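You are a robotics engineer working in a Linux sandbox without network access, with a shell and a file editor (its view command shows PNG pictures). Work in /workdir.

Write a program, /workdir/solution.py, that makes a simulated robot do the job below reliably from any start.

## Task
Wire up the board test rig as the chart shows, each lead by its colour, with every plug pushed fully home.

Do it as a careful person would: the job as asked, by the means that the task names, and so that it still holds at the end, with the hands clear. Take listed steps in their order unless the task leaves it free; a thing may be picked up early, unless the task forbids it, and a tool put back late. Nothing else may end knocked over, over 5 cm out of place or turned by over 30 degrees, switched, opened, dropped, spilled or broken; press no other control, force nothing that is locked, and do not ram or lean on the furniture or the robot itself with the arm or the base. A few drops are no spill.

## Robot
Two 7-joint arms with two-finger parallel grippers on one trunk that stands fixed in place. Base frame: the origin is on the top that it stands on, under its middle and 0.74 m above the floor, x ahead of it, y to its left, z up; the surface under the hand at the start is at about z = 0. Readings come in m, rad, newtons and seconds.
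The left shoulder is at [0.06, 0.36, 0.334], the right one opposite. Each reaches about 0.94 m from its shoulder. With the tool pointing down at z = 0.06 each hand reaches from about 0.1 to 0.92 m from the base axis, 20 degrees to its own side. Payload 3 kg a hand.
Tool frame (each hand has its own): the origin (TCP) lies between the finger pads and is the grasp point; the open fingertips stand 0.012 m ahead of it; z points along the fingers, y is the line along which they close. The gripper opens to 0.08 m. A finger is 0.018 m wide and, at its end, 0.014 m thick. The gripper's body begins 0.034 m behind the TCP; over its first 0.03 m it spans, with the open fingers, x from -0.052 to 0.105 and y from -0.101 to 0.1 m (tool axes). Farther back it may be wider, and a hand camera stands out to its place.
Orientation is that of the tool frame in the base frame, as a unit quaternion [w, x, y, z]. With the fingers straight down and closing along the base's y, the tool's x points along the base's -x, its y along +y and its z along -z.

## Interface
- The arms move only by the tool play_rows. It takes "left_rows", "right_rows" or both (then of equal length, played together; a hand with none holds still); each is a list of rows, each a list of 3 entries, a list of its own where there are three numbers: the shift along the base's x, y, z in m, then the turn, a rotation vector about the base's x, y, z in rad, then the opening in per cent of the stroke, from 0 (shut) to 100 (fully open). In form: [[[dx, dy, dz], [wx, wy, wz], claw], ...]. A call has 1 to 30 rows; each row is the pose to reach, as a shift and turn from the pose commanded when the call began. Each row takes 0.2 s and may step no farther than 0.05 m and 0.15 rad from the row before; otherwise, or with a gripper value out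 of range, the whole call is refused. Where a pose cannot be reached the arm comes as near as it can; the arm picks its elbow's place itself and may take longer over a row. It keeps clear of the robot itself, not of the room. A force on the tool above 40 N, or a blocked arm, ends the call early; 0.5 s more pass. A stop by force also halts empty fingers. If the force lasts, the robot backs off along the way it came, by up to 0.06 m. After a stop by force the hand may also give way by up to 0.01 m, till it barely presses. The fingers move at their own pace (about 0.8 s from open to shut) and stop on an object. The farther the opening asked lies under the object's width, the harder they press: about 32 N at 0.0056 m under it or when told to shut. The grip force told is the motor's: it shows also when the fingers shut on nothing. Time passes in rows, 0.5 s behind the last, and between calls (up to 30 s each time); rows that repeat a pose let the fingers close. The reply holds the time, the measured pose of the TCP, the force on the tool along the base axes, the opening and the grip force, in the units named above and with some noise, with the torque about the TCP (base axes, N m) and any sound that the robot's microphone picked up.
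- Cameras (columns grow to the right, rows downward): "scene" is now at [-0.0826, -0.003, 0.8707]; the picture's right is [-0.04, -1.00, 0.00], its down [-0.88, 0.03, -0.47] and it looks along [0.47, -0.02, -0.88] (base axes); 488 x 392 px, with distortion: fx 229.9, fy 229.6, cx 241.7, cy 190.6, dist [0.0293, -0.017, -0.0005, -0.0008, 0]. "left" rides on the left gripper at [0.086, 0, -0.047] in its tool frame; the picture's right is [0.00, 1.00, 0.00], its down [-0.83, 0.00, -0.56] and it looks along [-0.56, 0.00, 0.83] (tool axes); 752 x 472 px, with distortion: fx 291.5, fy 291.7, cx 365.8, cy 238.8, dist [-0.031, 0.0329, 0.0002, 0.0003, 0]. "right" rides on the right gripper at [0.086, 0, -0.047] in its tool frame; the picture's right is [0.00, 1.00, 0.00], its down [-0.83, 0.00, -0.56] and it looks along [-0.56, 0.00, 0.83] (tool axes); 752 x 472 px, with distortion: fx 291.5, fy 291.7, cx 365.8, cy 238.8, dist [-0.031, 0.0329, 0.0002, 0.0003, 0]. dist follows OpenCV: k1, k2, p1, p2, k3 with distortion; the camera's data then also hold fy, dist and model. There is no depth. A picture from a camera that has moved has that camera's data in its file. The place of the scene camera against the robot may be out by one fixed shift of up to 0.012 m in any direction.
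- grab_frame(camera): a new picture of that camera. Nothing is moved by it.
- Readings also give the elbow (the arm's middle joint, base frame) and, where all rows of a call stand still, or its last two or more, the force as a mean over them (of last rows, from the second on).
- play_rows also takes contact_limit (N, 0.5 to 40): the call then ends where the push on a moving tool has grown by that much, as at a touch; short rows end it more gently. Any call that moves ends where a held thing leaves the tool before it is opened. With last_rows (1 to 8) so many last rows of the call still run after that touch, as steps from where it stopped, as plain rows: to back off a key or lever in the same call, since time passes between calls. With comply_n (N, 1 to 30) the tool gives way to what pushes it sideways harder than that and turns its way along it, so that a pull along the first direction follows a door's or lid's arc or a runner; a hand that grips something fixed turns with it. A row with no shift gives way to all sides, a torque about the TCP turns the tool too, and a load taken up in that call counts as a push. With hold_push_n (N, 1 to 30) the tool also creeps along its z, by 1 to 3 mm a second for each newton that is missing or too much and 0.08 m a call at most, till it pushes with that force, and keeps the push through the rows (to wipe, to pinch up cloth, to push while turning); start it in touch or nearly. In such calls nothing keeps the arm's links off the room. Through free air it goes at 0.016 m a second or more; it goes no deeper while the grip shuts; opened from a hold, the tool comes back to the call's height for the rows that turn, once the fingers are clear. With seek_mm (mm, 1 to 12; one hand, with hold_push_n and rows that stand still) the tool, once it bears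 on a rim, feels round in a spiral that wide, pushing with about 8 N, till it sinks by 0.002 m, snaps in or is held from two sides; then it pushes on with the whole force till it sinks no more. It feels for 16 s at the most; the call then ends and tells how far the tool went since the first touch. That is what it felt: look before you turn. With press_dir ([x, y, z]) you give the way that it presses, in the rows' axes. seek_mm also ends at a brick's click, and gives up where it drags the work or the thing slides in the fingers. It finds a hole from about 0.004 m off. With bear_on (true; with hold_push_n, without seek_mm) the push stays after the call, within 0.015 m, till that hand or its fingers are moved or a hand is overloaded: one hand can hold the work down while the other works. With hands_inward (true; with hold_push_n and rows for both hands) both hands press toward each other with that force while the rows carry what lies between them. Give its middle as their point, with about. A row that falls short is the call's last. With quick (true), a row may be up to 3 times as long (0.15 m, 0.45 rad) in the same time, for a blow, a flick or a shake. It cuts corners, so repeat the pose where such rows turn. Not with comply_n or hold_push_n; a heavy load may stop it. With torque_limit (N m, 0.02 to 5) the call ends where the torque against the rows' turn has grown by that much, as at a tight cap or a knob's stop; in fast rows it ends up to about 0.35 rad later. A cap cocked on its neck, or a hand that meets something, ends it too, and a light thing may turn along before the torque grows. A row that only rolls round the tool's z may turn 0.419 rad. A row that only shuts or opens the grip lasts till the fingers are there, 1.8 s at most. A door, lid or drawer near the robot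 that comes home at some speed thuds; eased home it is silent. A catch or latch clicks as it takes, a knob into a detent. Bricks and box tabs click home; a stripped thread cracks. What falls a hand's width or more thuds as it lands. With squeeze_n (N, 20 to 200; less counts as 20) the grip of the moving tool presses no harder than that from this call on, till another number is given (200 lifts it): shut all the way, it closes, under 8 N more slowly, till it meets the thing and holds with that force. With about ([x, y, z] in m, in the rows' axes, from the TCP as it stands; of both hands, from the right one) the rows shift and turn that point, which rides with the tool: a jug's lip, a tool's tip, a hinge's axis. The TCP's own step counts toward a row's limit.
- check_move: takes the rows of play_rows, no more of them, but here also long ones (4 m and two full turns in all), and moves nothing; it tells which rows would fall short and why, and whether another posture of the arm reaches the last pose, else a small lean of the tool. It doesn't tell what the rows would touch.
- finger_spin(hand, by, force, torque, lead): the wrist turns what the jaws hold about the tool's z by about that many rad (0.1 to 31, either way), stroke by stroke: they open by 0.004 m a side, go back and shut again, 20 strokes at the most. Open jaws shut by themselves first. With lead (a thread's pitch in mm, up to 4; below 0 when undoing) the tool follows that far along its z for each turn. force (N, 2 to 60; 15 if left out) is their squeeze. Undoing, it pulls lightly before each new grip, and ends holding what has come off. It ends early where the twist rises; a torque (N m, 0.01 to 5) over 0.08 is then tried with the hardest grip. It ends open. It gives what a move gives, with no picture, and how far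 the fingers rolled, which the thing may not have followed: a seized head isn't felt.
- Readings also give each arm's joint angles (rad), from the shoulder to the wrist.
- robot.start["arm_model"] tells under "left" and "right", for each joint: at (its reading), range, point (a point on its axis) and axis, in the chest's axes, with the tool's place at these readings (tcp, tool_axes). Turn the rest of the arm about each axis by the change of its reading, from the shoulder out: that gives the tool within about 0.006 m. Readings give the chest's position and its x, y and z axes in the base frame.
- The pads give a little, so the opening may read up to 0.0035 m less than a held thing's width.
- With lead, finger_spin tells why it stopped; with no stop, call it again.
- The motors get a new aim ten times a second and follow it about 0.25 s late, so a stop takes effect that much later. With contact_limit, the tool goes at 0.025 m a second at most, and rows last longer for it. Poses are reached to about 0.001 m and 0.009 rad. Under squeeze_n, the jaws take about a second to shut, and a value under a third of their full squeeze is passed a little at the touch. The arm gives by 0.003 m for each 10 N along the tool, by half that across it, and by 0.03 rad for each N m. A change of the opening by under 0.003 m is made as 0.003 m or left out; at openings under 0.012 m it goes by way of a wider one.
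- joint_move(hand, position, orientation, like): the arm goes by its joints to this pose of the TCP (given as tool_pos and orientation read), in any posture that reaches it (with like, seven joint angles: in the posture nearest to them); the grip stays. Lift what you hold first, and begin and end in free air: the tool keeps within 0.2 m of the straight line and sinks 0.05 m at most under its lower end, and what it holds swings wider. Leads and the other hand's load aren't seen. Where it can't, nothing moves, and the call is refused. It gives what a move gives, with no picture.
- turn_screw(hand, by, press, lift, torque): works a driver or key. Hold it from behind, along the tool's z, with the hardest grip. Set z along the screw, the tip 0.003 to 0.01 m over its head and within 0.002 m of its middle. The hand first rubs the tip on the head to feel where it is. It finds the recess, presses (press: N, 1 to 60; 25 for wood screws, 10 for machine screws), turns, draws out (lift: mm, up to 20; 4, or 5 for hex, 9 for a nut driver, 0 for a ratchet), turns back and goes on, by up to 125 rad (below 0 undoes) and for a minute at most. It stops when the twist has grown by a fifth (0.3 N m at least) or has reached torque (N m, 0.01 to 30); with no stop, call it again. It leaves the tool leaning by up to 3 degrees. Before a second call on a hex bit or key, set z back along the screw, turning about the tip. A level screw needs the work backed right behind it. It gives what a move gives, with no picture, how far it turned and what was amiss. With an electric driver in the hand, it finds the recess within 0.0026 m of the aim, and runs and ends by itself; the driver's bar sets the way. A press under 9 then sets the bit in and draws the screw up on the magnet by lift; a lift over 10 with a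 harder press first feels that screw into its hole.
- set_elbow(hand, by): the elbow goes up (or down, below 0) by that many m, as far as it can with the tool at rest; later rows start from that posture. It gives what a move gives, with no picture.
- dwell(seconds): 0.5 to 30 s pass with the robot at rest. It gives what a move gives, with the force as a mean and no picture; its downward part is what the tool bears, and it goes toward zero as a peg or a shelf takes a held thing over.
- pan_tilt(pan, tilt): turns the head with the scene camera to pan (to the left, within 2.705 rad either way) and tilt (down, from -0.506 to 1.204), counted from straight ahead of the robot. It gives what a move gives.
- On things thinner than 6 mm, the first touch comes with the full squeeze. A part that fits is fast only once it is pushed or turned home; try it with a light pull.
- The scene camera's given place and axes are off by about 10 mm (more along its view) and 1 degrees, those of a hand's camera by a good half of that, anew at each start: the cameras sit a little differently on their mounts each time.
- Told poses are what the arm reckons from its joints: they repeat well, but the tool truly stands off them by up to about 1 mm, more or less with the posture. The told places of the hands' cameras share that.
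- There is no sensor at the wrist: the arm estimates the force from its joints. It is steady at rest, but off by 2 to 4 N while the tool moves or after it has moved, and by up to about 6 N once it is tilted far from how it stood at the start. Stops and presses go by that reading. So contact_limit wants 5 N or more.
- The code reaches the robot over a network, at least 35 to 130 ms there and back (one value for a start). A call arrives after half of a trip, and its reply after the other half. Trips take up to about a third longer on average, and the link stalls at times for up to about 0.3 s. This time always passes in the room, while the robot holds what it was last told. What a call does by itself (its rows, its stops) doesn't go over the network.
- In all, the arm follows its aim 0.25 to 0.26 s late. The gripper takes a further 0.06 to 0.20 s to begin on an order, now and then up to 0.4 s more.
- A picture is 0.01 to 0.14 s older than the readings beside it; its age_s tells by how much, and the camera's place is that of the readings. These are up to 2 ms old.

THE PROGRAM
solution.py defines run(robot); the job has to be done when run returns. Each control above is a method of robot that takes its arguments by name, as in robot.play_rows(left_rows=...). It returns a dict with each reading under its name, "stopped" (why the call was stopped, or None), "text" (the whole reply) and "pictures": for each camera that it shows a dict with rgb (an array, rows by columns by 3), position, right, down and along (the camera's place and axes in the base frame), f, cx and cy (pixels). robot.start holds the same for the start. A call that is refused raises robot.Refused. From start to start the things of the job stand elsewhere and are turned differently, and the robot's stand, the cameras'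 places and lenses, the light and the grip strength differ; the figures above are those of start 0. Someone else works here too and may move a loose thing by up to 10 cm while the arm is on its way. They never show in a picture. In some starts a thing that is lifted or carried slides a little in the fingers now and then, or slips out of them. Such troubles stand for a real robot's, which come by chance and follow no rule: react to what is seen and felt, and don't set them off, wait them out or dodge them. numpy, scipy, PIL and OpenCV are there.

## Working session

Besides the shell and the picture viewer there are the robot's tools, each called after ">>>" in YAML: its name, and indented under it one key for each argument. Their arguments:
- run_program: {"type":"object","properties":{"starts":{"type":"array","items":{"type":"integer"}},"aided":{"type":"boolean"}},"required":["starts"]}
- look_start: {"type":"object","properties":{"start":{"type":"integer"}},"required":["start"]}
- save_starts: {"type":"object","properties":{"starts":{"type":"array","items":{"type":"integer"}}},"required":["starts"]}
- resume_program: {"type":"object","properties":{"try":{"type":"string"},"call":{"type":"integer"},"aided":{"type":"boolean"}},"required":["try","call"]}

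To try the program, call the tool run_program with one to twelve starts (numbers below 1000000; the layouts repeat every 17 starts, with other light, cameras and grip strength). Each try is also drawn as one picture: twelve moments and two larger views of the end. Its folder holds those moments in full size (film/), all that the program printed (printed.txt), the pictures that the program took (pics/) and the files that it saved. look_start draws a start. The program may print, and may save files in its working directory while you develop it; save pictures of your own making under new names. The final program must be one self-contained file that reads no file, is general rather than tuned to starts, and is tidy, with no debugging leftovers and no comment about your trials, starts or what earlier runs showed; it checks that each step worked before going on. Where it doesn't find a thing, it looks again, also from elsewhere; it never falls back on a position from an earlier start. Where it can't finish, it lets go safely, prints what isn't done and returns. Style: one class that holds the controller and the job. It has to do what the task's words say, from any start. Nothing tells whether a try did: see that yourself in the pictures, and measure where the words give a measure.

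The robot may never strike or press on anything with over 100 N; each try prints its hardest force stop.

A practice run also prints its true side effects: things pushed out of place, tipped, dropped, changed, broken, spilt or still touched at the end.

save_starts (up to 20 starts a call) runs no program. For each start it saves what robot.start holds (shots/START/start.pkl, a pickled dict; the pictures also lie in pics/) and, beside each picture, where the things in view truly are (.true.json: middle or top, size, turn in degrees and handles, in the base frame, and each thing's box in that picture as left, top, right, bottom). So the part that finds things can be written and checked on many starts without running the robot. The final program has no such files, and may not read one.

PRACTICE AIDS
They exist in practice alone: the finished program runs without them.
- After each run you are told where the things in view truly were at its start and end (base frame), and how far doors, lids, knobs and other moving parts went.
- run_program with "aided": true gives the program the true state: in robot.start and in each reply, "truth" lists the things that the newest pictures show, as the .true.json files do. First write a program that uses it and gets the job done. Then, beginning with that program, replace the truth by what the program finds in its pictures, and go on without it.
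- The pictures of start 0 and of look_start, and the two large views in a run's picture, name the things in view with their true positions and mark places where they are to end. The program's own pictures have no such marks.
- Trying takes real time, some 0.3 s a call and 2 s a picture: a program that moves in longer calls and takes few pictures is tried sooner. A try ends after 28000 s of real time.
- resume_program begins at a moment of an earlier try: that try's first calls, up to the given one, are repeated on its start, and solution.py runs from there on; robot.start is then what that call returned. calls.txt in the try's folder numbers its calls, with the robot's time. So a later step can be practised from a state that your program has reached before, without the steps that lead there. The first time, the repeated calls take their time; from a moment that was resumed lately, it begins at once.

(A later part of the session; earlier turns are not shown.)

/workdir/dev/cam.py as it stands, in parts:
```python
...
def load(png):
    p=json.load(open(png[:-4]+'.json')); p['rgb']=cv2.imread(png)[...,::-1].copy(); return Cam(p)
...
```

```bash
cd /workdir; cat dev/sock.py; echo ----; cat dev/mot.py; echo ----; cat dev/ex3.py; echo ----; cat dev/mont.py
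```

```text
import numpy as np, cv2
from scipy.optimize import least_squares
from scipy.spatial.transform import Rotation as Rot
from cam import *
U=np.array([329,293,257,201,165,129,72,36,0,-36,-72,-131,-167,-239])/1000
USB=(10,13)
def basis(usb,res,blur,RD=0.009,RR=0.003,HW=0.0073,HH=0.0036):
    n=int(round(0.0115/res)); ss=4
    g=(np.arange((2*n+1)*ss)-((2*n+1)*ss-1)/2)*res/ss; x,y=np.meshgrid(g,g); r=np.hypot(x,y)
    d=np.maximum(np.abs(x)-HW,np.abs(y)-HH) if usb else r-RR
    lay=[np.ones_like(r),x,y,r<RD,np.abs(d)<0.0003,d<0]
    lay=[cv2.resize(cv2.GaussianBlur(l.astype(np.float32),(0,0),blur/res*ss,borderType=cv2.BORDER_REPLICATE),(2*n+1,2*n+1),interpolation=cv2.INTER_AREA) for l in lay]
    m=cv2.resize(r.astype(np.float32),(2*n+1,2*n+1),interpolation=cv2.INTER_AREA)<0.0115
    q=np.linalg.qr(np.stack([(l*m).ravel() for l in lay],1))[0]
    return q.T.reshape(-1,2*n+1,2*n+1).astype(np.float32),m.astype(np.float32)
def fitmap(im,B,m):
    im=im.astype(np.float32)-80; tot=0;ex=0
    for ch in range(3):
        c=np.ascontiguousarray(im[...,ch]); k=[cv2.matchTemplate(c,b,cv2.TM_CCORR)**2 for b in B]
        tot=tot+cv2.matchTemplate(c*c,m,cv2.TM_CCORR)-sum(k[:3]); ex=ex+sum(k[3:])
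    return ex/(tot+3*m.sum()*2.0)
def peak(f):
    j,i=np.unravel_index(f.argmax(),f.shape)
    if not(0<j<f.shape[0]-1 and 0<i<f.shape[1]-1): return None
    s=lambda a,b,c:0.5*(a-c)/(a-2*b+c-1e-12)
    return i+s(*f[j,i-1:i+2]),j+s(*f[j-1:j+2,i]),f[j,i]
def find_socket(c,P,yaw,usb,reach=0.005,**kw):
    res=0.0004; dist=np.linalg.norm(P-c.pos)
    uv=c.proj(P)
    if (P-c.pos)@c.R[:,2]<0.05 or not(25<uv[0]<727 and 25<uv[1]<447): return None
    B,m=basis(usb,res,0.75*dist/291,**kw); n=(m.shape[0]-1)//2; k=int(reach/res)
    ex=np.array([np.sin(yaw),-np.cos(yaw),0])*res; ey=np.array([0,0,-res])
    im=c.warp(P-(n+k)*(ex+ey),ex,ey,2*(n+k)+1,2*(n+k)+1)
    p=peak(fitmap(im,B,m))
    if p is None: return None
    return c.proj(P+(p[0]-k)*ex+(p[1]-k)*ey),p[2]
def coarse(c,x0,y0,z0=0.043):
    res=0.001; B,m=basis(False,res,0.001); n=(m.shape[0]-1)//2
    o=np.array([x0,y0+0.42,z0+0.045]); im=c.warp(o,[0,-res,0],[0,0,-res],760,90)
    f=fitmap(im,B,m); pk=(f==cv2.dilate(f,np.ones((15,15))))&(f>0.6); j,i=np.nonzero(pk)
    P=o+np.c_[0*i,-(i+n)*res,-(j+n)*res]; r=P-c.pos; best=(0,)
    for yaw in np.arange(-0.08,0.081,0.01):
        nx=np.array([np.cos(yaw),np.sin(yaw),0]);ny=np.array([-np.sin(yaw),np.cos(yaw),0])
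        for dx in np.arange(-0.06,0.061,0.002):
            O=np.array([x0+dx,y0,0]); X=c.pos+r*((O-c.pos)@nx/(r@nx))[:,None]; u=(X-O)@ny
            du=np.arange(-0.07,0.07,0.001); e=np.abs(u[None,:,None]-du[:,None,None]-U[None,None,:]).min(2)
            w=np.exp(-(e/0.003)**2)*(np.abs(X[:,2]-z0)<0.02); sc=w.sum(1); k=sc.argmax()
            if sc[k]>best[0]: best=(sc[k],np.r_[(O+du[k]*ny)[:2],np.average(X[:,2],weights=w[k]),yaw])
    return best
def sockets(rig,U=U):
    return rig[:3]+np.outer(U,[-np.sin(rig[3]),np.cos(rig[3]),0])
def fixcam(pic,mount):
    c=Cam(pic); c.pos=c.pos+c.R@mount[:3]; c.R=c.R@Rot.from_rotvec(mount[3:6]).as_matrix()
    if len(mount)>6: c.K[0,0]*=1+mount[6];c.K[1,1]*=1+mount[6];c.K[0,2]+=mount[7]*291;c.K[1,2]+=mount[8]*291;c.d=c.d+[mount[9],0,0,0,0]
    return c
----
def seg_dist(P,a,b):
    d=b-a; t=np.clip((P-a)@d/(d@d),0,1); return np.linalg.norm(P-a-t[...,None]*d,axis=-1)
def quat(R):
    q=Rot.from_matrix(R).as_quat(); return [float(q[3]),float(q[0]),float(q[1]),float(q[2])]
class Mot(Ctl):
    def __init__(s,robot):
        super().__init__(robot)
        import os; s.f=open('notes.txt','w')
        s.arms={h:Arm(robot.start['arm_model'][h],np.array(robot.start['chest position'])) for h in ('left','right')}
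    def say(s,*a):
        print(*a,file=s.f,flush=True)
    def q(s,h): return np.array(s.last[h+'_joint angles'])
    def cost(s,h,Q):
        a=s.arms[h]; t,R,P,A=fks(a,Q); sg=1 if h=='left' else -1
        m=np.minimum(Q-a.rng[:,0],a.rng[:,1]-Q)
        c=20*(np.maximum(0,0.4-m)**2).sum(1)+200*(np.maximum(0,0.15-m)**2).sum(1)
        J=np.concatenate([np.cross(A,t[:,None]-P),0.3*A],2)
        c+=300*np.maximum(0,0.10-np.linalg.svd(J,compute_uv=False)[:,-1])**2
        el=P[:,3]
        c+=100*np.maximum(0,sg*el[:,1]-0.33)**2+100*np.maximum(0,0.45-el[:,2])**2
        c+=2000*np.maximum(0,0.14-seg_dist(el,np.array([0,0,0.]),np.array([-0.2,0,0.62])))**2
        c+=2000*np.maximum(0,0.03-sg*el[:,1])**2
        c+=2*np.maximum(0,-Q[:,1])+0.5*np.maximum(0,-Q[:,4])
        return c
    def travel(s,h,p,R,tol=0.015):
        a=s.arms[h]; p0,R0=s.pose(h); p=np.array(p,float); w=logm(R@R0.T)
        n=int(max(2,np.linalg.norm(p-p0)/0.04,np.linalg.norm(w)/0.15))+1
        poses=[(p0+(p-p0)*k/n,Rot.from_rotvec(w*k/n).as_matrix()@R0) for k in range(n+1)]
        Qs=[s.q(h)[None]]; acc=np.zeros(1); back=[]
        for k in range(1,n+1):
            Q=all_ik(a,*poses[k],240)
            if not len(Q): raise RuntimeError('no ik')
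            d=((Q[:,None]-Qs[-1][None])**2).sum(2); tot=acc[None]+0.5*d+0.3*d*d
            back.append(tot.argmin(1)); acc=tot.min(1)+s.cost(h,Q)*(2 if k==n else 0.3); Qs.append(Q)
        i=acc.argmin(); path=[]
        for k in range(n,0,-1): path.append(Qs[k][i]); i=back[k-1][i]
        path=[Qs[0][0]]+path[::-1]; i=0
        while i<n:
            for j in range(n,i,-1):
                f=np.linspace(0,1,9)[:,None]; t,Rs,_,_=fks(a,path[i]+f*(path[j]-path[i]))
                dev=seg_dist(t,poses[i][0],poses[j][0]+1e-9).max()
                turn=max(np.linalg.norm(logm(Rs[k]@(Rot.from_rotvec(w*(i+f[k,0]*(j-i))/n).as_matrix()@R0).T)) for k in range(9))
                if dev<tol and turn<tol*10: break
            t0=s.last['clock']
            s.last=s.r.joint_move(hand=h,position=poses[j][0].tolist(),orientation=quat(poses[j][1]),like=path[j].tolist())
            s.say('  jm',h,j,n,'dev %.3f %.2f'%(dev,turn),'dt %.1f'%(s.last['clock']-t0),'like',path[j].round(2),'dq %.2f'%np.abs(s.q(h)-path[j]).max(),'err',((s.pose(h)[0]-poses[j][0])*1000).round(1),s.last['stopped'])
            i=j
    def calibrate(s,h,x0,y0):
        sg=1 if h=='left' else -1; pics=[]
        for dx,dy,z,yaw,tilt in ((-0.09,0.10,0.15,0,0.5),(-0.08,0.02,0.10,0.4,0.45),(-0.08,0.14,0.10,-0.4,0.45),(-0.08,0.06,0.09,0,0.15)):
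            s.travel(h,[x0+dx,y0+sg*dy,z],orient(sg*yaw,tilt),0.03); pics.append(s.look(h,'rig'))
        sc,rig=coarse(Cam(pics[0]),x0,y0); mount=np.zeros(6)
        for reach in (0.012,0.004):
            obs=[]
            for v,pic in enumerate(pics):
                c=fixcam(pic,mount)
                for k,P in enumerate(sockets(rig)):
                    r=find_socket(c,P,rig[3],k in USB,reach)
                    if r and r[1]>(0.8 if k!=13 else 0.4): obs.append((v,k,*r[0],r[1]))
            obs=np.array(obs)
            def res(x):
                S=sockets(x[:4]); out=[]
                for v,pic in enumerate(pics):
                    o=obs[obs[:,0]==v]
                    if len(o): out.append((fixcam(pic,x[4:]).proj(S[o[:,1].astype(int)])-o[:,2:4]).ravel())
                return np.r_[np.concatenate(out),x[4:7]/0.02,(x[2]-0.040)/0.0002]
            x=least_squares(res,np.r_[rig,mount],loss='soft_l1',x_scale=0.01).x; rig,mount=x[:4],x[4:]
        s.say('calib',h,len(obs),(x*1000).round(2),np.sqrt(np.mean(res(x)**2)))
        s.log.append(dict(tag='calib',cam=h,rig=rig,mount=mount))
        return rig,mount
    def st(s,h,tag):
        l=s.last; s.say(tag,'t',l['clock'],np.array(l[h+'_tool_pos'])*1000,l[h+'_orientation'],'F',l[h+'_force'],'T',l[h+'_ft_torque'],'gap',l[h+'_finger_gap'],l[h+'_finger_force'],l['stopped'],{k:v for k,v in l.items() if k not in s.r.start and 'allow' not in k})
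def rough(pic):
    c=Cam(pic); res=0.004
    im=c.warp([0.68,0.6,0.1],[0,-res,0],[-res,0,0],300,80).astype(np.float32)+4
    n=im/np.median(im.reshape(-1,3),axis=0); ch=n/n.sum(2,keepdims=True); out=[]
    for m in ((np.minimum(ch[...,0],ch[...,1])-ch[...,2])>0.18,(ch[...,2]-ch[...,0])>0.2):
        m=cv2.morphologyEx(m.astype(np.uint8),cv2.MORPH_OPEN,np.ones((7,7),np.uint8))
        k,lab,st,cen=cv2.connectedComponentsWithStats(m); i=1+np.argmax(st[1:,4])
        out.append([0.68-cen[i,1]*res,0.6-cen[i,0]*res])
    return np.mean(out,0)+[-0.058,-0.02]
----
def run(robot):
    np.set_printoptions(precision=2,suppress=True,linewidth=200)
    c=Mot(robot); x0,y0=rough(robot.start['pictures']['scene'])
    c.travel('right',[0.40,-0.34,0.38],orient(),0.04)
    c.travel('left',[0.36,0.22,0.26],orient(0,0.2),0.04)
    h='left'; rig,mount=c.calibrate(h,x0,y0); S=sockets(rig)
    def plugs(tag):
        for t in c.log[-1]['truth']:
            if t['name']=='red test plug': c.say('   truth',tag,{k:v for k,v in t.items() if k not in('box','size','name')})
    for cen,yaw,k,tilt in (((0.409,0.179),31,3,0.42),((0.388,0.215),31,0,0.54)):
        if k==0:
            c.travel(h,[0.38,0.2,0.12],orient(0,0.2)); c.look(h,'find'); plugs('find')
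            t=[t for t in c.log[-1]['truth'] if t['name']=='red test plug' and t['centre'][2]<0.02][0]; cen=t['centre'][:2]; yaw=t['yaw']+90
        yaw=np.radians(yaw); d=np.array([np.cos(yaw),np.sin(yaw),0]); back=0.021
        zt=0.012*np.cos(tilt)+0.009*np.sin(tilt)+0.0012
        g=np.r_[cen,zt]+d*(0.012-back); R=orient(yaw,tilt)
        c.travel(h,g+[0,0,0.07],R); c.move(h,grip=35,hold=3); c.look(h,'hover')
        c.move(h,g+[0,0,0.02],R,step=0.02); c.look(h,'low')
        c.move(h,g,R,contact_limit=8); c.st(h,'down')
        c.move(h,grip=0,hold=4); c.st(h,'grip'); c.look(h,'gripped'); plugs('gripped')
        c.move(h,g+[-0.01,0,0.06],R,step=0.02); c.st(h,'lift'); c.look(h,'lifted')
        R=orient(0,tilt); home=S[k]+[-back,0,zt-0.006]
        c.travel(h,home+[-0.03,0,0.03],R); c.look(h,'pre0')
        c.move(h,home+[-0.02,0,0],R,step=0.02,hold=2); c.st(h,'pre'); c.look(h,'pre'); plugs('pre'); c.say('home',home*1000)
        for i in range(13):
            c.last=robot.play_rows(left_rows=[[[0.002,0,0],[0,0,0],0]]*3); c.st(h,'in%d'%i)
            if i in (3,7): c.look(h,'in')
            if c.last['stopped'] or c.last[h+'_force'][0]<-22: break
        c.look(h,'in'); plugs('in')
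        c.move(h,grip=30,hold=4); c.st(h,'open'); c.look(h,'open'); plugs('open')
        c.move(h,c.pose(h)[0]+[-0.02,0,0.05],step=0.02); c.look(h,'after'); plugs('after')
    c.save()
----
import sys
from PIL import Image, ImageDraw
def mont(files, out, cols=2, scale=1.0, rot=True, crop=None):
    ims=[]
    for f in files:
        im=Image.open(f).convert('RGB')
        if crop: im=im.crop(crop)
        if rot and 'scene' not in f and 'film' not in f: im=im.rotate(180)
        im=im.resize((int(im.width*scale),int(im.height*scale)),Image.LANCZOS)
        ImageDraw.Draw(im).text((4,4),f.split('/')[-1],fill=(255,0,255)); ims.append(im)
    w=max(i.width for i in ims);h=max(i.height for i in ims)
    W=Image.new('RGB',(w*cols,h*((len(ims)+cols-1)//cols)))
    for k,i in enumerate(ims): W.paste(i,((k%cols)*w,(k//cols)*h))
    W.save(out)
if __name__=='__main__':
    mont(sys.argv[3:], '/tmp/m.png', int(sys.argv[1]), float(sys.argv[2]))
```

```bash
cd /workdir; cat runs/005_start0/notes.txt | cut -c1-260 | head -90; ls runs/005_start0 runs/005_start0/pics runs/004_start2/pics; python3 -c "
import pickle
L=pickle.load(open('runs/004_start2/log.pkl','rb'))
for i,l in enumerate(L): print(i,l['tag'],l['cam'],l.get('state',{}).get(l['cam']+'_tool_pos'))
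for t in L[0]['truth']: print(t)
"
```

```text
  jm right 6 6 dev 0.021 0.01 dt 1.9 like [-0.11 -0.7   0.14  2.58  0.09  1.25 -0.03] dq 0.01 err [-0.2 -0.3 -0.3] None
  jm left 4 6 dev 0.027 0.06 dt 1.7 like [-0.25 -0.59  0.58  2.78  0.4   0.78 -0.01] dq 0.01 err [ 0.  -0.  -0.3] None
  jm left 6 6 dev 0.009 0.01 dt 1.5 like [-0.34 -1.02  0.92  2.9   0.86  0.98 -0.15] dq 0.01 err [ 0.1 -0.1 -0.1] None
  jm left 4 5 dev 0.021 0.06 dt 1.8 like [-0.41 -0.6   1.49  2.86  1.02  0.24  0.14] dq 0.05 err [ 0.3  0.2 -0.3] None
  jm left 5 5 dev 0.003 0.01 dt 1.3 like [-0.62 -0.52  1.75  2.82  0.93  0.05  0.28] dq 0.02 err [-0.4 -0.5 -0.4] None
  jm left 3 3 dev 0.005 0.05 dt 2.5 like [-1.07 -0.52  2.08  2.55  0.01  0.28  1.48] dq 0.04 err [-0.3 -0.6  0.2] None
  jm left 6 6 dev 0.022 0.15 dt 4.7 like [-1.03 -0.48  2.02  2.65  2.15  0.17 -1.42] dq 0.04 err [ 0.  -0.3  0.2] None
  jm left 4 4 dev 0.008 0.08 dt 3.0 like [-1.1  -0.51  2.09  2.57  0.95  0.38  0.16] dq 0.01 err [-0.1  0.1  0.2] None
calib left 41 [469.24 -17.48  40.01  -2.92   5.14  -6.17  -2.45  -1.14   1.34  -3.19] 0.14148328675295632
  jm left 5 5 dev 0.005 0.03 dt 3.1 like [-1.14 -0.54  2.06  2.79  0.75  0.07  0.78] dq 0.02 err [ 0.2 -0.3  0.1] None
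down t 26.3 [401.5 174.8  16.2] [0.2, -0.262, 0.942, 0.056] F [0.1, -0.8, 2.3] T [0.24, 0.1, 0.22] gap 0.0284 0.0 None {}
grip t 28.1 [401.6 174.8  15.9] [0.2, -0.262, 0.942, 0.056] F [0.2, -0.5, 1.4] T [0.12, 0.08, 0.2] gap 0.011 32.0 None {'left_mean force': [0.2, -0.6, 1.4], 'right_mean force': [1.62, 0.81, -0.76]}
   truth gripped {'centre': [0.388, 0.215, 0.006], 'yaw': -59.0, 'tilt': 90, 'foot_top_z': [0.0, 0.012]}
   truth gripped {'centre': [0.409, 0.18, 0.006], 'yaw': -58.0, 'tilt': 90, 'foot_top_z': [0.0, 0.012]}
lift t 29.6 [391.1 173.5  76.2] [0.2, -0.262, 0.942, 0.056] F [0.3, -0.4, 0.9] T [0.09, -0.11, -0.12] gap 0.011 31.5 None {}
  jm left 4 4 dev 0.015 0.08 dt 3.1 like [-1.15 -0.71  2.06  2.64  1.95  0.27 -0.85] dq 0.04 err [ 0.3 -0.  -0.3] None
pre t 34.2 [428.8 183.8  50.4] [0.208, 0.003, 0.978, -0.001] F [-0.6, 0.0, 2.2] T [-0.05, 0.04, 0.22] gap 0.011 32.0 None {'left_mean force': [-0.57, 0.14, 2.16], 'right_mean force': [1.5, 0.79, -0.76]}
   truth pre {'centre': [0.389, 0.217, 0.006], 'yaw': -68.0, 'tilt': 90, 'foot_top_z': [0.0, 0.012]}
   truth pre {'centre': [0.437, 0.184, 0.04], 'yaw': -90.0, 'tilt': 90, 'foot_top_z': [0.034, 0.046]}
home [448.83 183.52  49.83]
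in0 t 35.6 [430.4 183.6  50.1] [0.208, 0.003, 0.978, 0.0] F [-1.1, 0.5, 1.9] T [-0.19, -0.05, 0.06] gap 0.011 32.2 None {'left_mean force': [-1.02, 0.48, 1.87], 'right_mean force': [1.52, 0.79, -0.77]}
in1 t 36.8 [432.5 183.7  50. ] [0.208, 0.003, 0.978, 0.0] F [-1.3, 0.5, 1.9] T [-0.21, -0.1, 0.0] gap 0.011 32.0 None {'left_mean force': [-1.12, 0.41, 1.91], 'right_mean force': [1.52, 0.77, -0.75]}
in2 t 38.1 [434.6 183.5  50. ] [0.208, 0.003, 0.978, 0.0] F [-1.6, 0.5, 2.0] T [-0.22, -0.11, -0.08] gap 0.011 32.1 None {'left_mean force': [-1.49, 0.39, 1.92], 'right_mean force': [1.54, 0.79, -0.75]}
in3 t 39.3 [436.4 183.5  50.1] [0.208, 0.003, 0.978, 0.0] F [-1.2, 0.4, 1.9] T [-0.2, 0.01, -0.06] gap 0.011 31.7 None {'left_mean force': [-1.18, 0.39, 1.81], 'right_mean force': [1.53, 0.78, -0.72]}
in4 t 40.6 [438.2 182.7  49.8] [0.208, 0.004, 0.978, -0.002] F [-2.3, -1.7, 1.9] T [-0.35, 0.0, -0.23] gap 0.011 32.0 None {'left_mean force': [-2.29, -1.55, 2.09], 'right_mean force': [1.52, 0.78, -0.72]}
in5 t 41.8 [439.3 182.9  49.9] [0.208, 0.004, 0.978, -0.002] F [-4.0, -1.9, 2.4] T [-0.25, 0.03, -0.13] gap 0.011 32.0 None {'left_mean force': [-4.31, -2.1, 2.46], 'right_mean force': [1.53, 0.78, -0.73]}
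in6 t 43.0 [441.4 182.8  49.8] [0.207, 0.004, 0.978, -0.002] F [-6.1, -2.3, 2.8] T [-0.21, -0.03, -0.03] gap 0.011 32.0 None {'left_mean force': [-6.09, -2.3, 2.82], 'right_mean force': [1.55, 0.81, -0.73]}
in7 t 44.2 [443.3 182.8  49.6] [0.207, 0.004, 0.978, -0.002] F [-6.9, -2.0, 2.3] T [-0.27, -0.15, -0.06] gap 0.011 31.9 None {'left_mean force': [-6.97, -2.11, 2.54], 'right_mean force': [1.57, 0.79, -0.71]}
in8 t 45.5 [444.1 182.7  49.8] [0.206, 0.004, 0.979, -0.002] F [-10.0, -1.6, 2.8] T [-0.26, -0.17, -0.12] gap 0.011 31.7 None {'left_mean force': [-10.23, -1.67, 2.91], 'right_mean force': [1.56, 0.81, -0.7]}
in9 t 46.7 [445.1 182.8  50. ] [0.205, 0.004, 0.979, -0.002] F [-14.3, -1.4, 3.1] T [-0.23, -0.15, -0.16] gap 0.011 31.9 None {'left_mean force': [-14.37, -1.35, 3.12], 'right_mean force': [1.55, 0.77, -0.72]}
in10 t 47.9 [446.6 182.8  50. ] [0.205, 0.004, 0.979, -0.002] F [-15.5, -1.0, 3.1] T [-0.26, -0.12, -0.09] gap 0.011 31.9 None {'left_mean force': [-15.27, -0.87, 3.2], 'right_mean force': [1.57, 0.78, -0.71]}
in11 t 49.1 [449.3 182.9  49.8] [0.205, 0.004, 0.979, -0.002] F [-15.3, -1.1, 3.0] T [-0.32, -0.04, -0.09] gap 0.011 31.7 None {'left_mean force': [-15.24, -1.07, 3.02], 'right_mean force': [1.54, 0.82, -0.72], 'heard': 'snap'}
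in12 t 50.3 [449.7 182.9  49.7] [0.205, 0.003, 0.979, -0.001] F [-20.2, -1.0, 3.2] T [-0.3, -0.01, -0.05] gap 0.011 32.1 None {'left_mean force': [-19.68, -1.06, 3.22], 'right_mean force': [1.56, 0.79, -0.74]}
   truth in {'centre': [0.389, 0.218, 0.006], 'yaw': -72.0, 'tilt': 90, 'foot_top_z': [0.0, 0.012]}
   truth in {'centre': [0.458, 0.183, 0.04], 'yaw': -90.0, 'tilt': 90, 'foot_top_z': [0.034, 0.046]}
open t 52.6 [449.6 182.9  49.7] [0.205, 0.003, 0.979, -0.001] F [-1.5, 0.5, 1.8] T [-0.26, -0.1, -0.04] gap 0.0242 0.1 None {'left_mean force': [-1.61, 0.48, 1.91], 'right_mean force': [1.57, 0.8, -0.72]}
   truth open {'centre': [0.389, 0.218, 0.006], 'yaw': -72.0, 'tilt': 90, 'foot_top_z': [0.0, 0.012]}
   truth open {'centre': [0.458, 0.183, 0.04], 'yaw': -90.0, 'tilt': 90, 'foot_top_z': [0.034, 0.046]}
   truth after {'centre': [0.389, 0.218, 0.006], 'yaw': -72.0, 'tilt': 90, 'foot_top_z': [0.0, 0.012]}
   truth after {'centre': [0.458, 0.183, 0.04], 'yaw': -90.0, 'tilt': 90, 'foot_top_z': [0.034, 0.046]}
  jm left 3 3 dev 0.007 0.02 dt 1.6 like [-0.78 -0.66  1.62  2.83  1.35  0.52 -0.39] dq 0.04 err [-0.5  0.  -0.1] None
   truth find {'centre': [0.389, 0.218, 0.006], 'yaw': -72.0, 'tilt': 90, 'foot_top_z': [0.0, 0.012]}
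   truth find {'centre': [0.458, 0.183, 0.04], 'yaw': -90.0, 'tilt': 90, 'foot_top_z': [0.034, 0.046]}
  jm left 2 4 dev 0.003 0.01 dt 1.4 like [-0.89 -0.65  1.87  2.82  1.64  0.26 -0.39] dq 0.01 err [0.2 0.1 0.2] None
  jm left 4 4 dev 0.014 0.06 dt 1.8 like [-1.22 -0.61  2.17  2.61  2.47 -0.05 -1.08] dq 0.08 err [-0.3  0.2  0.4] None
down t 62.9 [381.  215.4  15.5] [0.263, -0.151, 0.952, 0.041] F [-0.5, -0.3, 2.0] T [0.05, 0.07, 0.0] gap 0.0282 0.1 None {}
grip t 64.9 [380.2 215.3  15.8] [0.264, -0.149, 0.952, 0.045] F [-0.1, -0.8, 1.6] T [0.22, 0.08, 0.02] gap 0.011 32.0 None {'left_mean force': [-0.09, -0.57, 1.73], 'right_mean force': [1.57, 0.81, -0.71]}
   truth gripped {'centre': [0.39, 0.219, 0.006], 'yaw': -72.0, 'tilt': 90, 'foot_top_z': [0.0, 0.012]}
   truth gripped {'centre': [0.458, 0.183, 0.04], 'yaw': -90.0, 'tilt': 90, 'foot_top_z': [0.034, 0.046]}
lift t 66.4 [370.4 215.9  76.3] [0.264, -0.15, 0.952, 0.041] F [0.8, -1.3, 0.8] T [0.27, -0.02, -0.07] gap 0.011 31.9 None {}
  jm left 3 3 dev 0.003 0.05 dt 2.0 like [-1.43 -0.57  1.95  2.74  2.54  0.33 -1.83] dq 0.09 err [ 0.3 -0.  -0. ] None
pre t 69.9 [428.7 311.5  49.4] [0.264, 0.0, 0.965, 0.0] F [-1.1, -0.3, 3.3] T [-0.01, 0.02, 0.16] gap 0.011 32.3 None {'left_mean force': [-0.96, -0.12, 2.63], 'right_mean force': [1.51, 0.82, -0.71]}
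   truth pre {'centre': [0.439, 0.312, 0.04], 'yaw': -90.0, 'tilt': 90, 'foot_top_z': [0.033, 0.046]}
   truth pre {'centre': [0.458, 0.183, 0.04], 'yaw': -90.0, 'tilt': 90, 'foot_top_z': [0.034, 0.046]}
home [449.2  311.52  50.13]
in0 t 71.2 [430.5 311.3  50.5] [0.265, 0.0, 0.964, 0.0] F [-1.0, 0.3, 2.6] T [-0.09, -0.06, 0.01] gap 0.011 32.4 None {'left_mean force': [-0.95, 0.07, 2.4], 'right_mean force': [1.54, 0.82, -0.69]}
in1 t 72.4 [433.3 311.3  50.3] [0.264, 0.0, 0.965, 0.0] F [-1.5, 0.4, 2.3] T [-0.08, -0.2, 0.02] gap 0.011 32.2 None {'left_mean force': [-1.5, 0.38, 2.29], 'right_mean force': [1.53, 0.85, -0.7]}
in2 t 73.6 [435.  311.1  50.3] [0.265, 0.0, 0.964, 0.0] F [-1.6, 0.6, 2.3] T [-0.09, -0.26, 0.0] gap 0.011 32.0 None {'left_mean force': [-1.69, 0.42, 2.39], 'right_mean force': [1.51, 0.8, -0.7]}
in3 t 74.8 [436.7 310.9  50.3] [0.264, 0.001, 0.965, 0.0] F [-3.3, -0.8, 1.6] T [-0.07, -0.19, 0.03] gap 0.011 31.9 None {'left_mean force': [-3.09, -0.52, 1.55], 'right_mean force': [1.49, 0.83, -0.69]}
in4 t 76.1 [438.1 311.   50.1] [0.264, 0.002, 0.965, 0.0] F [-5.4, -2.7, 1.8] T [-0.05, -0.29, -0.01] gap 0.011 31.8 None {'left_mean force': [-5.21, -2.5, 1.74], 'right_mean force': [1.51, 0.83, -0.68]}
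in5 t 77.3 [440.4 311.   50.1] [0.264, 0.002, 0.965, -0.001] F [-4.9, -3.4, 1.6] T [-0.1, -0.14, 0.01] gap 0.011 32.3 None {'left_mean force': [-4.98, -3.3, 1.48], 'right_mean force': [1.49, 0.84, -0.67]}
in6 t 78.5 [441.5 311.1  50.2] [0.264, 0.002, 0.965, -0.001] F [-5.6, -3.9, 1.8] T [-0.13, -0.07, 0.03] gap 0.011 32.3 None {'left_mean force': [-5.45, -4.08, 1.7], 'right_mean force': [1.48, 0.84, -0.68]}
in7 t 79.7 [442.6 310.9  50.3] [0.263, 0.002, 0.965, -0.001] F [-8.8, -4.6, 2.5] T [-0.17, 0.0, -0.07] gap 0.011 31.9 None {'left_mean force': [-9.0, -4.71, 2.39], 'right_mean force': [1.49, 0.83, -0.68]}
in8 t 81.0 [443.6 311.   50.6] [0.262, 0.002, 0.965, -0.001] F [-12.5, -5.3, 2.3] T [-0.09, 0.05, -0.11] gap 0.011 32.1 None {'left_mean force': [-12.73, -5.18, 2.14], 'right_mean force': [1.5, 0.83, -0.67]}
in9 t 82.2 [446.1 311.1  50.3] [0.262, 0.002, 0.965, -0.001] F [-11.1, -4.5, 1.8] T [-0.11, 0.09, -0.05] gap 0.011 31.9 None {'left_mean force': [-11.14, -4.53, 1.78], 'right_mean force': [1.51, 0.83, -0.65]}
in10 t 83.5 [448.1 311.1  50.2] [0.262, 0.002, 0.965, -0.001] F [-13.1, -4.6, 1.2] T [-0.15, -0.01, -0.12] gap 0.011 31.8 None {'left_mean force': [-13.05, -4.64, 1.32], 'right_mean force': [1.5, 0.83, -0.67], 'heard': 'snap'}
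in11 t 84.8 [448.1 311.2  50.2] [0.262, 0.003, 0.965, -0.001] F [-19.7, -5.7, 1.8] T [-0.15, 0.0, -0.07] gap 0.011 32.2 None {'left_mean force': [-19.49, -5.71, 1.27], 'right_mean force': [1.49, 0.82, -0.65]}
in12 t 86.0 [448.1 311.2  50.2] [0.262, 0.002, 0.965, -0.001] F [-25.9, -6.7, 1.1] T [-0.19, 0.01, -0.09] gap 0.011 32.4 None {'left_mean force': [-26.19, -6.76, 1.08], 'right_mean force': [1.51, 0.81, -0.69]}
   truth in {'centre': [0.458, 0.311, 0.04], 'yaw': -91.0, 'tilt': 89, 'foot_top_z': [0.034, 0.047]}
   truth in {'centre': [0.458, 0.183, 0.04], 'yaw': -90.0, 'tilt': 90, 'foot_top_z': [0.034, 0.046]}
open t 88.3 [448.  311.2  50.2] [0.262, 0.003, 0.965, -0.001] F [-1.8, -0.8, 2.1] T [-0.07, -0.12, 0.0] gap 0.0242 0.1 None {'left_mean force': [-1.56, -0.83, 2.01], 'right_mean force': [1.5, 0.84, -0.7]}
   truth open {'centre': [0.458, 0.311, 0.04], 'yaw': -90.0, 'tilt': 89, 'foot_top_z': [0.034, 0.047]}
   truth open {'centre': [0.458, 0.183, 0.04], 'yaw': -90.0, 'tilt': 90, 'foot_top_z': [0.034, 0.046]}
   truth after {'centre': [0.458, 0.311, 0.04], 'yaw': -90.0, 'tilt': 89, 'foot_top_z': [0.034, 0.047]}
   truth after {'centre': [0.458, 0.183, 0.04], 'yaw': -90.0, 'tilt': 90, 'foot_top_z': [0.034, 0.046]}
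runs/004_start2/pics:
000_left.json
000_left.png
000_right.json
000_right.png
000_scene.json
000_scene.png
003_scene.json
003_scene.png
005_left.json
005_left.png
007_left.json
007_left.png
010_left.json
010_left.png
012_left.json
012_left.png
015_left.json
015_left.png
017_left.json
017_left.png
019_left.json
019_left.png
022_left.json
022_left.png
024_left.json
024_left.png
026_left.json
026_left.png
029_left.json
029_left.png
031_left.json
031_left.png
033_left.json
033_left.png
035_left.json
035_left.png
037_left.json
037_left.png
040_left.json
040_left.png
043_right.json
043_right.png
046_right.json
046_right.png
048_right.json
048_right.png
051_right.json
051_right.png
053_right.json
053_right.png
056_right.json
056_right.png
058_right.json
058_right.png
060_right.json
060_right.png
063_right.json
063_right.png
065_right.json
065_right.png
067_right.json
067_right.png
070_right.json
070_right.png
072_right.json
072_right.png
074_right.json
074_right.png
077_right.json
077_right.png
079_right.json
079_right.png

runs/005_start0:
calls.txt
film
film.png
log.pkl
notes.txt
pics
printed.txt
solution.py

runs/005_start0/pics:
000_left.json
000_left.png
000_right.json
000_right.png
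000_scene.json
000_scene.png
007_left.json
007_left.png
010_left.json
010_left.png
012_left.json
012_left.png
015_left.json
015_left.png
019_left.json
019_left.png
021_left.json
021_left.png
024_left.json
024_left.png
027_left.json
027_left.png
029_left.json
029_left.png
031_left.json
031_left.png
037_left.json
037_left.png
043_left.json
043_left.png
050_left.json
050_left.png
053_left.json
053_left.png
055_left.json
055_left.png
057_left.json
057_left.png
062_left.json
062_left.png
064_left.json
064_left.png
068_left.json
068_left.png
070_left.json
070_left.png
072_left.json
072_left.png
074_left.json
074_left.png
080_left.json
080_left.png
086_left.json
086_left.png
093_left.json
093_left.png
096_left.json
096_left.png
098_left.json
098_left.png
0 scene scene None
1 top left [0.4142, 0.1337, 0.2398]
2 top left [0.4129, -0.036, 0.2403]
3 rig left [0.3643, -0.0368, 0.1601]
4 rig left [0.3625, 0.1334, 0.16]
5 rig left [0.3839, 0.1836, 0.1196]
6 rig left [0.3841, 0.0176, 0.1198]
7 rig left [0.384, 0.0529, 0.091]
8 rig left [0.4127, 0.054, 0.0801]
9 rig left [0.4231, -0.0965, 0.059]
10 rig left [0.4238, 0.0336, 0.0605]
11 rig left [0.4223, 0.0604, 0.0606]
12 top left [0.415, 0.0661, 0.07]
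13 finger left [0.413, 0.0651, 0.0704]
14 finger left [0.4123, 0.0647, 0.0709]
15 finger left [0.411, 0.0639, 0.0717]
16 finger left [0.4105, 0.0633, 0.0721]
17 top right [0.4128, -0.266, 0.24]
18 top right [0.4137, -0.0969, 0.2398]
19 rig right [0.363, -0.097, 0.1604]
20 rig right [0.3643, -0.2656, 0.1597]
21 rig right [0.3835, -0.3172, 0.1202]
22 rig right [0.3848, -0.1401, 0.1196]
23 rig right [0.3831, -0.1874, 0.0898]
24 rig right [0.4092, -0.1864, 0.0818]
25 rig right [0.4102, -0.1716, 0.0797]
26 rig right [0.4236, -0.1656, 0.0598]
27 rig right [0.4229, -0.2961, 0.0607]
28 top right [0.3684, -0.3395, 0.1439]
29 finger right [0.4204, -0.5006, 0.3003]
30 finger right [0.4209, -0.4998, 0.3006]
31 finger right [0.4199, -0.4998, 0.3001]
32 finger right [0.4195, -0.4998, 0.2997]
{'name': 'black rig lead', 'centre': [0.189, 0.102, 0.003], 'corners': [[0.284, 0.118, 0.006], [0.114, 0.122, 0.002], [0.112, 0.091, 0.002], [0.282, 0.076, 0.006]], 'top_z': 0.006}
{'name': 'black test plug', 'centre': [0.308, 0.117, 0.006], 'size': [0.012, 0.012, 0.052], 'yaw': -93.0, 'tilt': 90, 'foot_top_z': [0.0, 0.012]}
{'name': 'black test plug', 'centre': [0.306, 0.075, 0.006], 'size': [0.012, 0.012, 0.052], 'yaw': -93.0, 'tilt': 90, 'foot_top_z': [0.0, 0.012]}
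{'name': 'red rig lead', 'centre': [0.291, 0.093, 0.004], 'corners': [[0.387, 0.095, 0.006], [0.376, 0.136, 0.006], [0.216, 0.098, 0.007], [0.227, 0.053, 0.003]], 'top_z': 0.007}
{'name': 'red test plug', 'centre': [0.399, 0.142, 0.006], 'size': [0.012, 0.012, 0.052], 'yaw': -76.0, 'tilt': 90, 'foot_top_z': [0.0, 0.012]}
{'name': 'red test plug', 'centre': [0.41, 0.101, 0.006], 'size': [0.012, 0.012, 0.052], 'yaw': -76.0, 'tilt': 90, 'foot_top_z': [0.0, 0.012]}
{'name': 'green rig lead', 'centre': [0.31, -0.023, 0.003], 'corners': [[0.403, 0.001, 0.006], [0.384, 0.039, 0.006], [0.235, -0.044, 0.002], [0.249, -0.071, 0.002]], 'top_z': 0.006}
{'name': 'green test plug', 'centre': [0.405, 0.05, 0.006], 'size': [0.012, 0.012, 0.052], 'yaw': -63.0, 'tilt': 90, 'foot_top_z': [0.0, 0.012]}
{'name': 'green test plug', 'centre': [0.425, 0.012, 0.006], 'size': [0.012, 0.012, 0.052], 'yaw': -63.0, 'tilt': 90, 'foot_top_z': [0.0, 0.012]}
{'name': 'yellow rig lead', 'centre': [0.282, -0.11, 0.003], 'corners': [[0.379, -0.105, 0.006], [0.207, -0.079, 0.002], [0.202, -0.111, 0.002], [0.372, -0.146, 0.006]], 'top_z': 0.006}
{'name': 'yellow test plug', 'centre': [0.402, -0.108, 0.006], 'size': [0.012, 0.012, 0.052], 'yaw': -99.0, 'tilt': 90, 'foot_top_z': [0.0, 0.012]}
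{'name': 'yellow test plug', 'centre': [0.396, -0.15, 0.006], 'size': [0.012, 0.012, 0.052], 'yaw': -99.0, 'tilt': 90, 'foot_top_z': [0.0, 0.012]}
{'name': 'white rig lead', 'centre': [0.285, -0.209, 0.002], 'corners': [[0.381, -0.213, 0.005], [0.216, -0.175, 0.002], [0.208, -0.205, 0.002], [0.371, -0.254, 0.005]], 'top_z': 0.005}
{'name': 'white test plug', 'centre': [0.402, -0.218, 0.005], 'size': [0.016, 0.01, 0.047], 'yaw': -105.0, 'tilt': 90, 'foot_top_z': [0.0, 0.01]}
{'name': 'white test plug', 'centre': [0.392, -0.259, 0.005], 'size': [0.016, 0.01, 0.047], 'yaw': -105.0, 'tilt': 90, 'foot_top_z': [0.0, 0.01]}
{'name': 'blue rig lead', 'centre': [0.294, -0.385, 0.003], 'corners': [[0.39, -0.375, 0.006], [0.376, -0.335, 0.006], [0.212, -0.397, 0.002], [0.219, -0.421, 0.002]], 'top_z': 0.006}
```

View /workdir/start0/pics/000_scene.png

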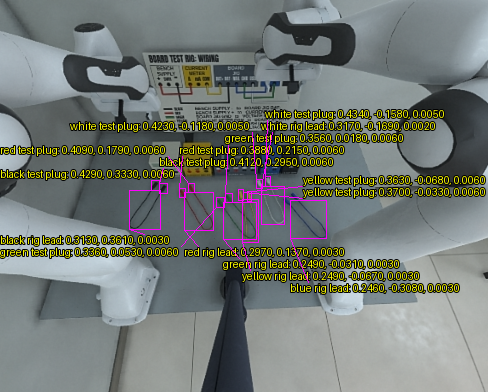

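```bash
cd /workdir; python3 dev/mont.py 2 1.0 runs/004_start2/pics/005_left.png runs/004_start2/pics/007_left.png runs/005_start0/pics/019_left.png runs/005_start0/pics/021_left.png runs/005_start0/pics/024_left.png runs/005_start0/pics/031_left.png; sed -n 1,40p runs/005_start0/calls.txt | cut -c1-150
```

```text
1 1.9 s joint_move
2 3.6 s joint_move
3 5.1 s joint_move
4 6.9 s joint_move
5 8.2 s joint_move
6 8.3 s grab_frame
7 10.7 s joint_move
8 10.8 s grab_frame
9 15.4 s joint_move
10 15.5 s grab_frame
11 18.4 s joint_move
12 18.5 s grab_frame
13 21.5 s joint_move
14 23.5 s play_rows
15 23.6 s grab_frame
16 24.8 s play_rows
17 24.9 s grab_frame
18 26.3 s play_rows
19 28.1 s play_rows
20 28.2 s grab_frame
21 29.6 s play_rows
22 29.8 s grab_frame
23 32.7 s joint_move
24 32.8 s grab_frame
25 34.2 s play_rows
26 34.4 s grab_frame
27 35.6 s play_rows
28 36.8 s play_rows
29 38.1 s play_rows
30 39.3 s play_rows
31 39.4 s grab_frame
32 40.6 s play_rows
33 41.8 s play_rows
34 43.0 s play_rows
35 44.2 s play_rows
36 44.3 s grab_frame
37 45.5 s play_rows
38 46.7 s play_rows
39 47.9 s play_rows
40 49.1 s play_rows
```

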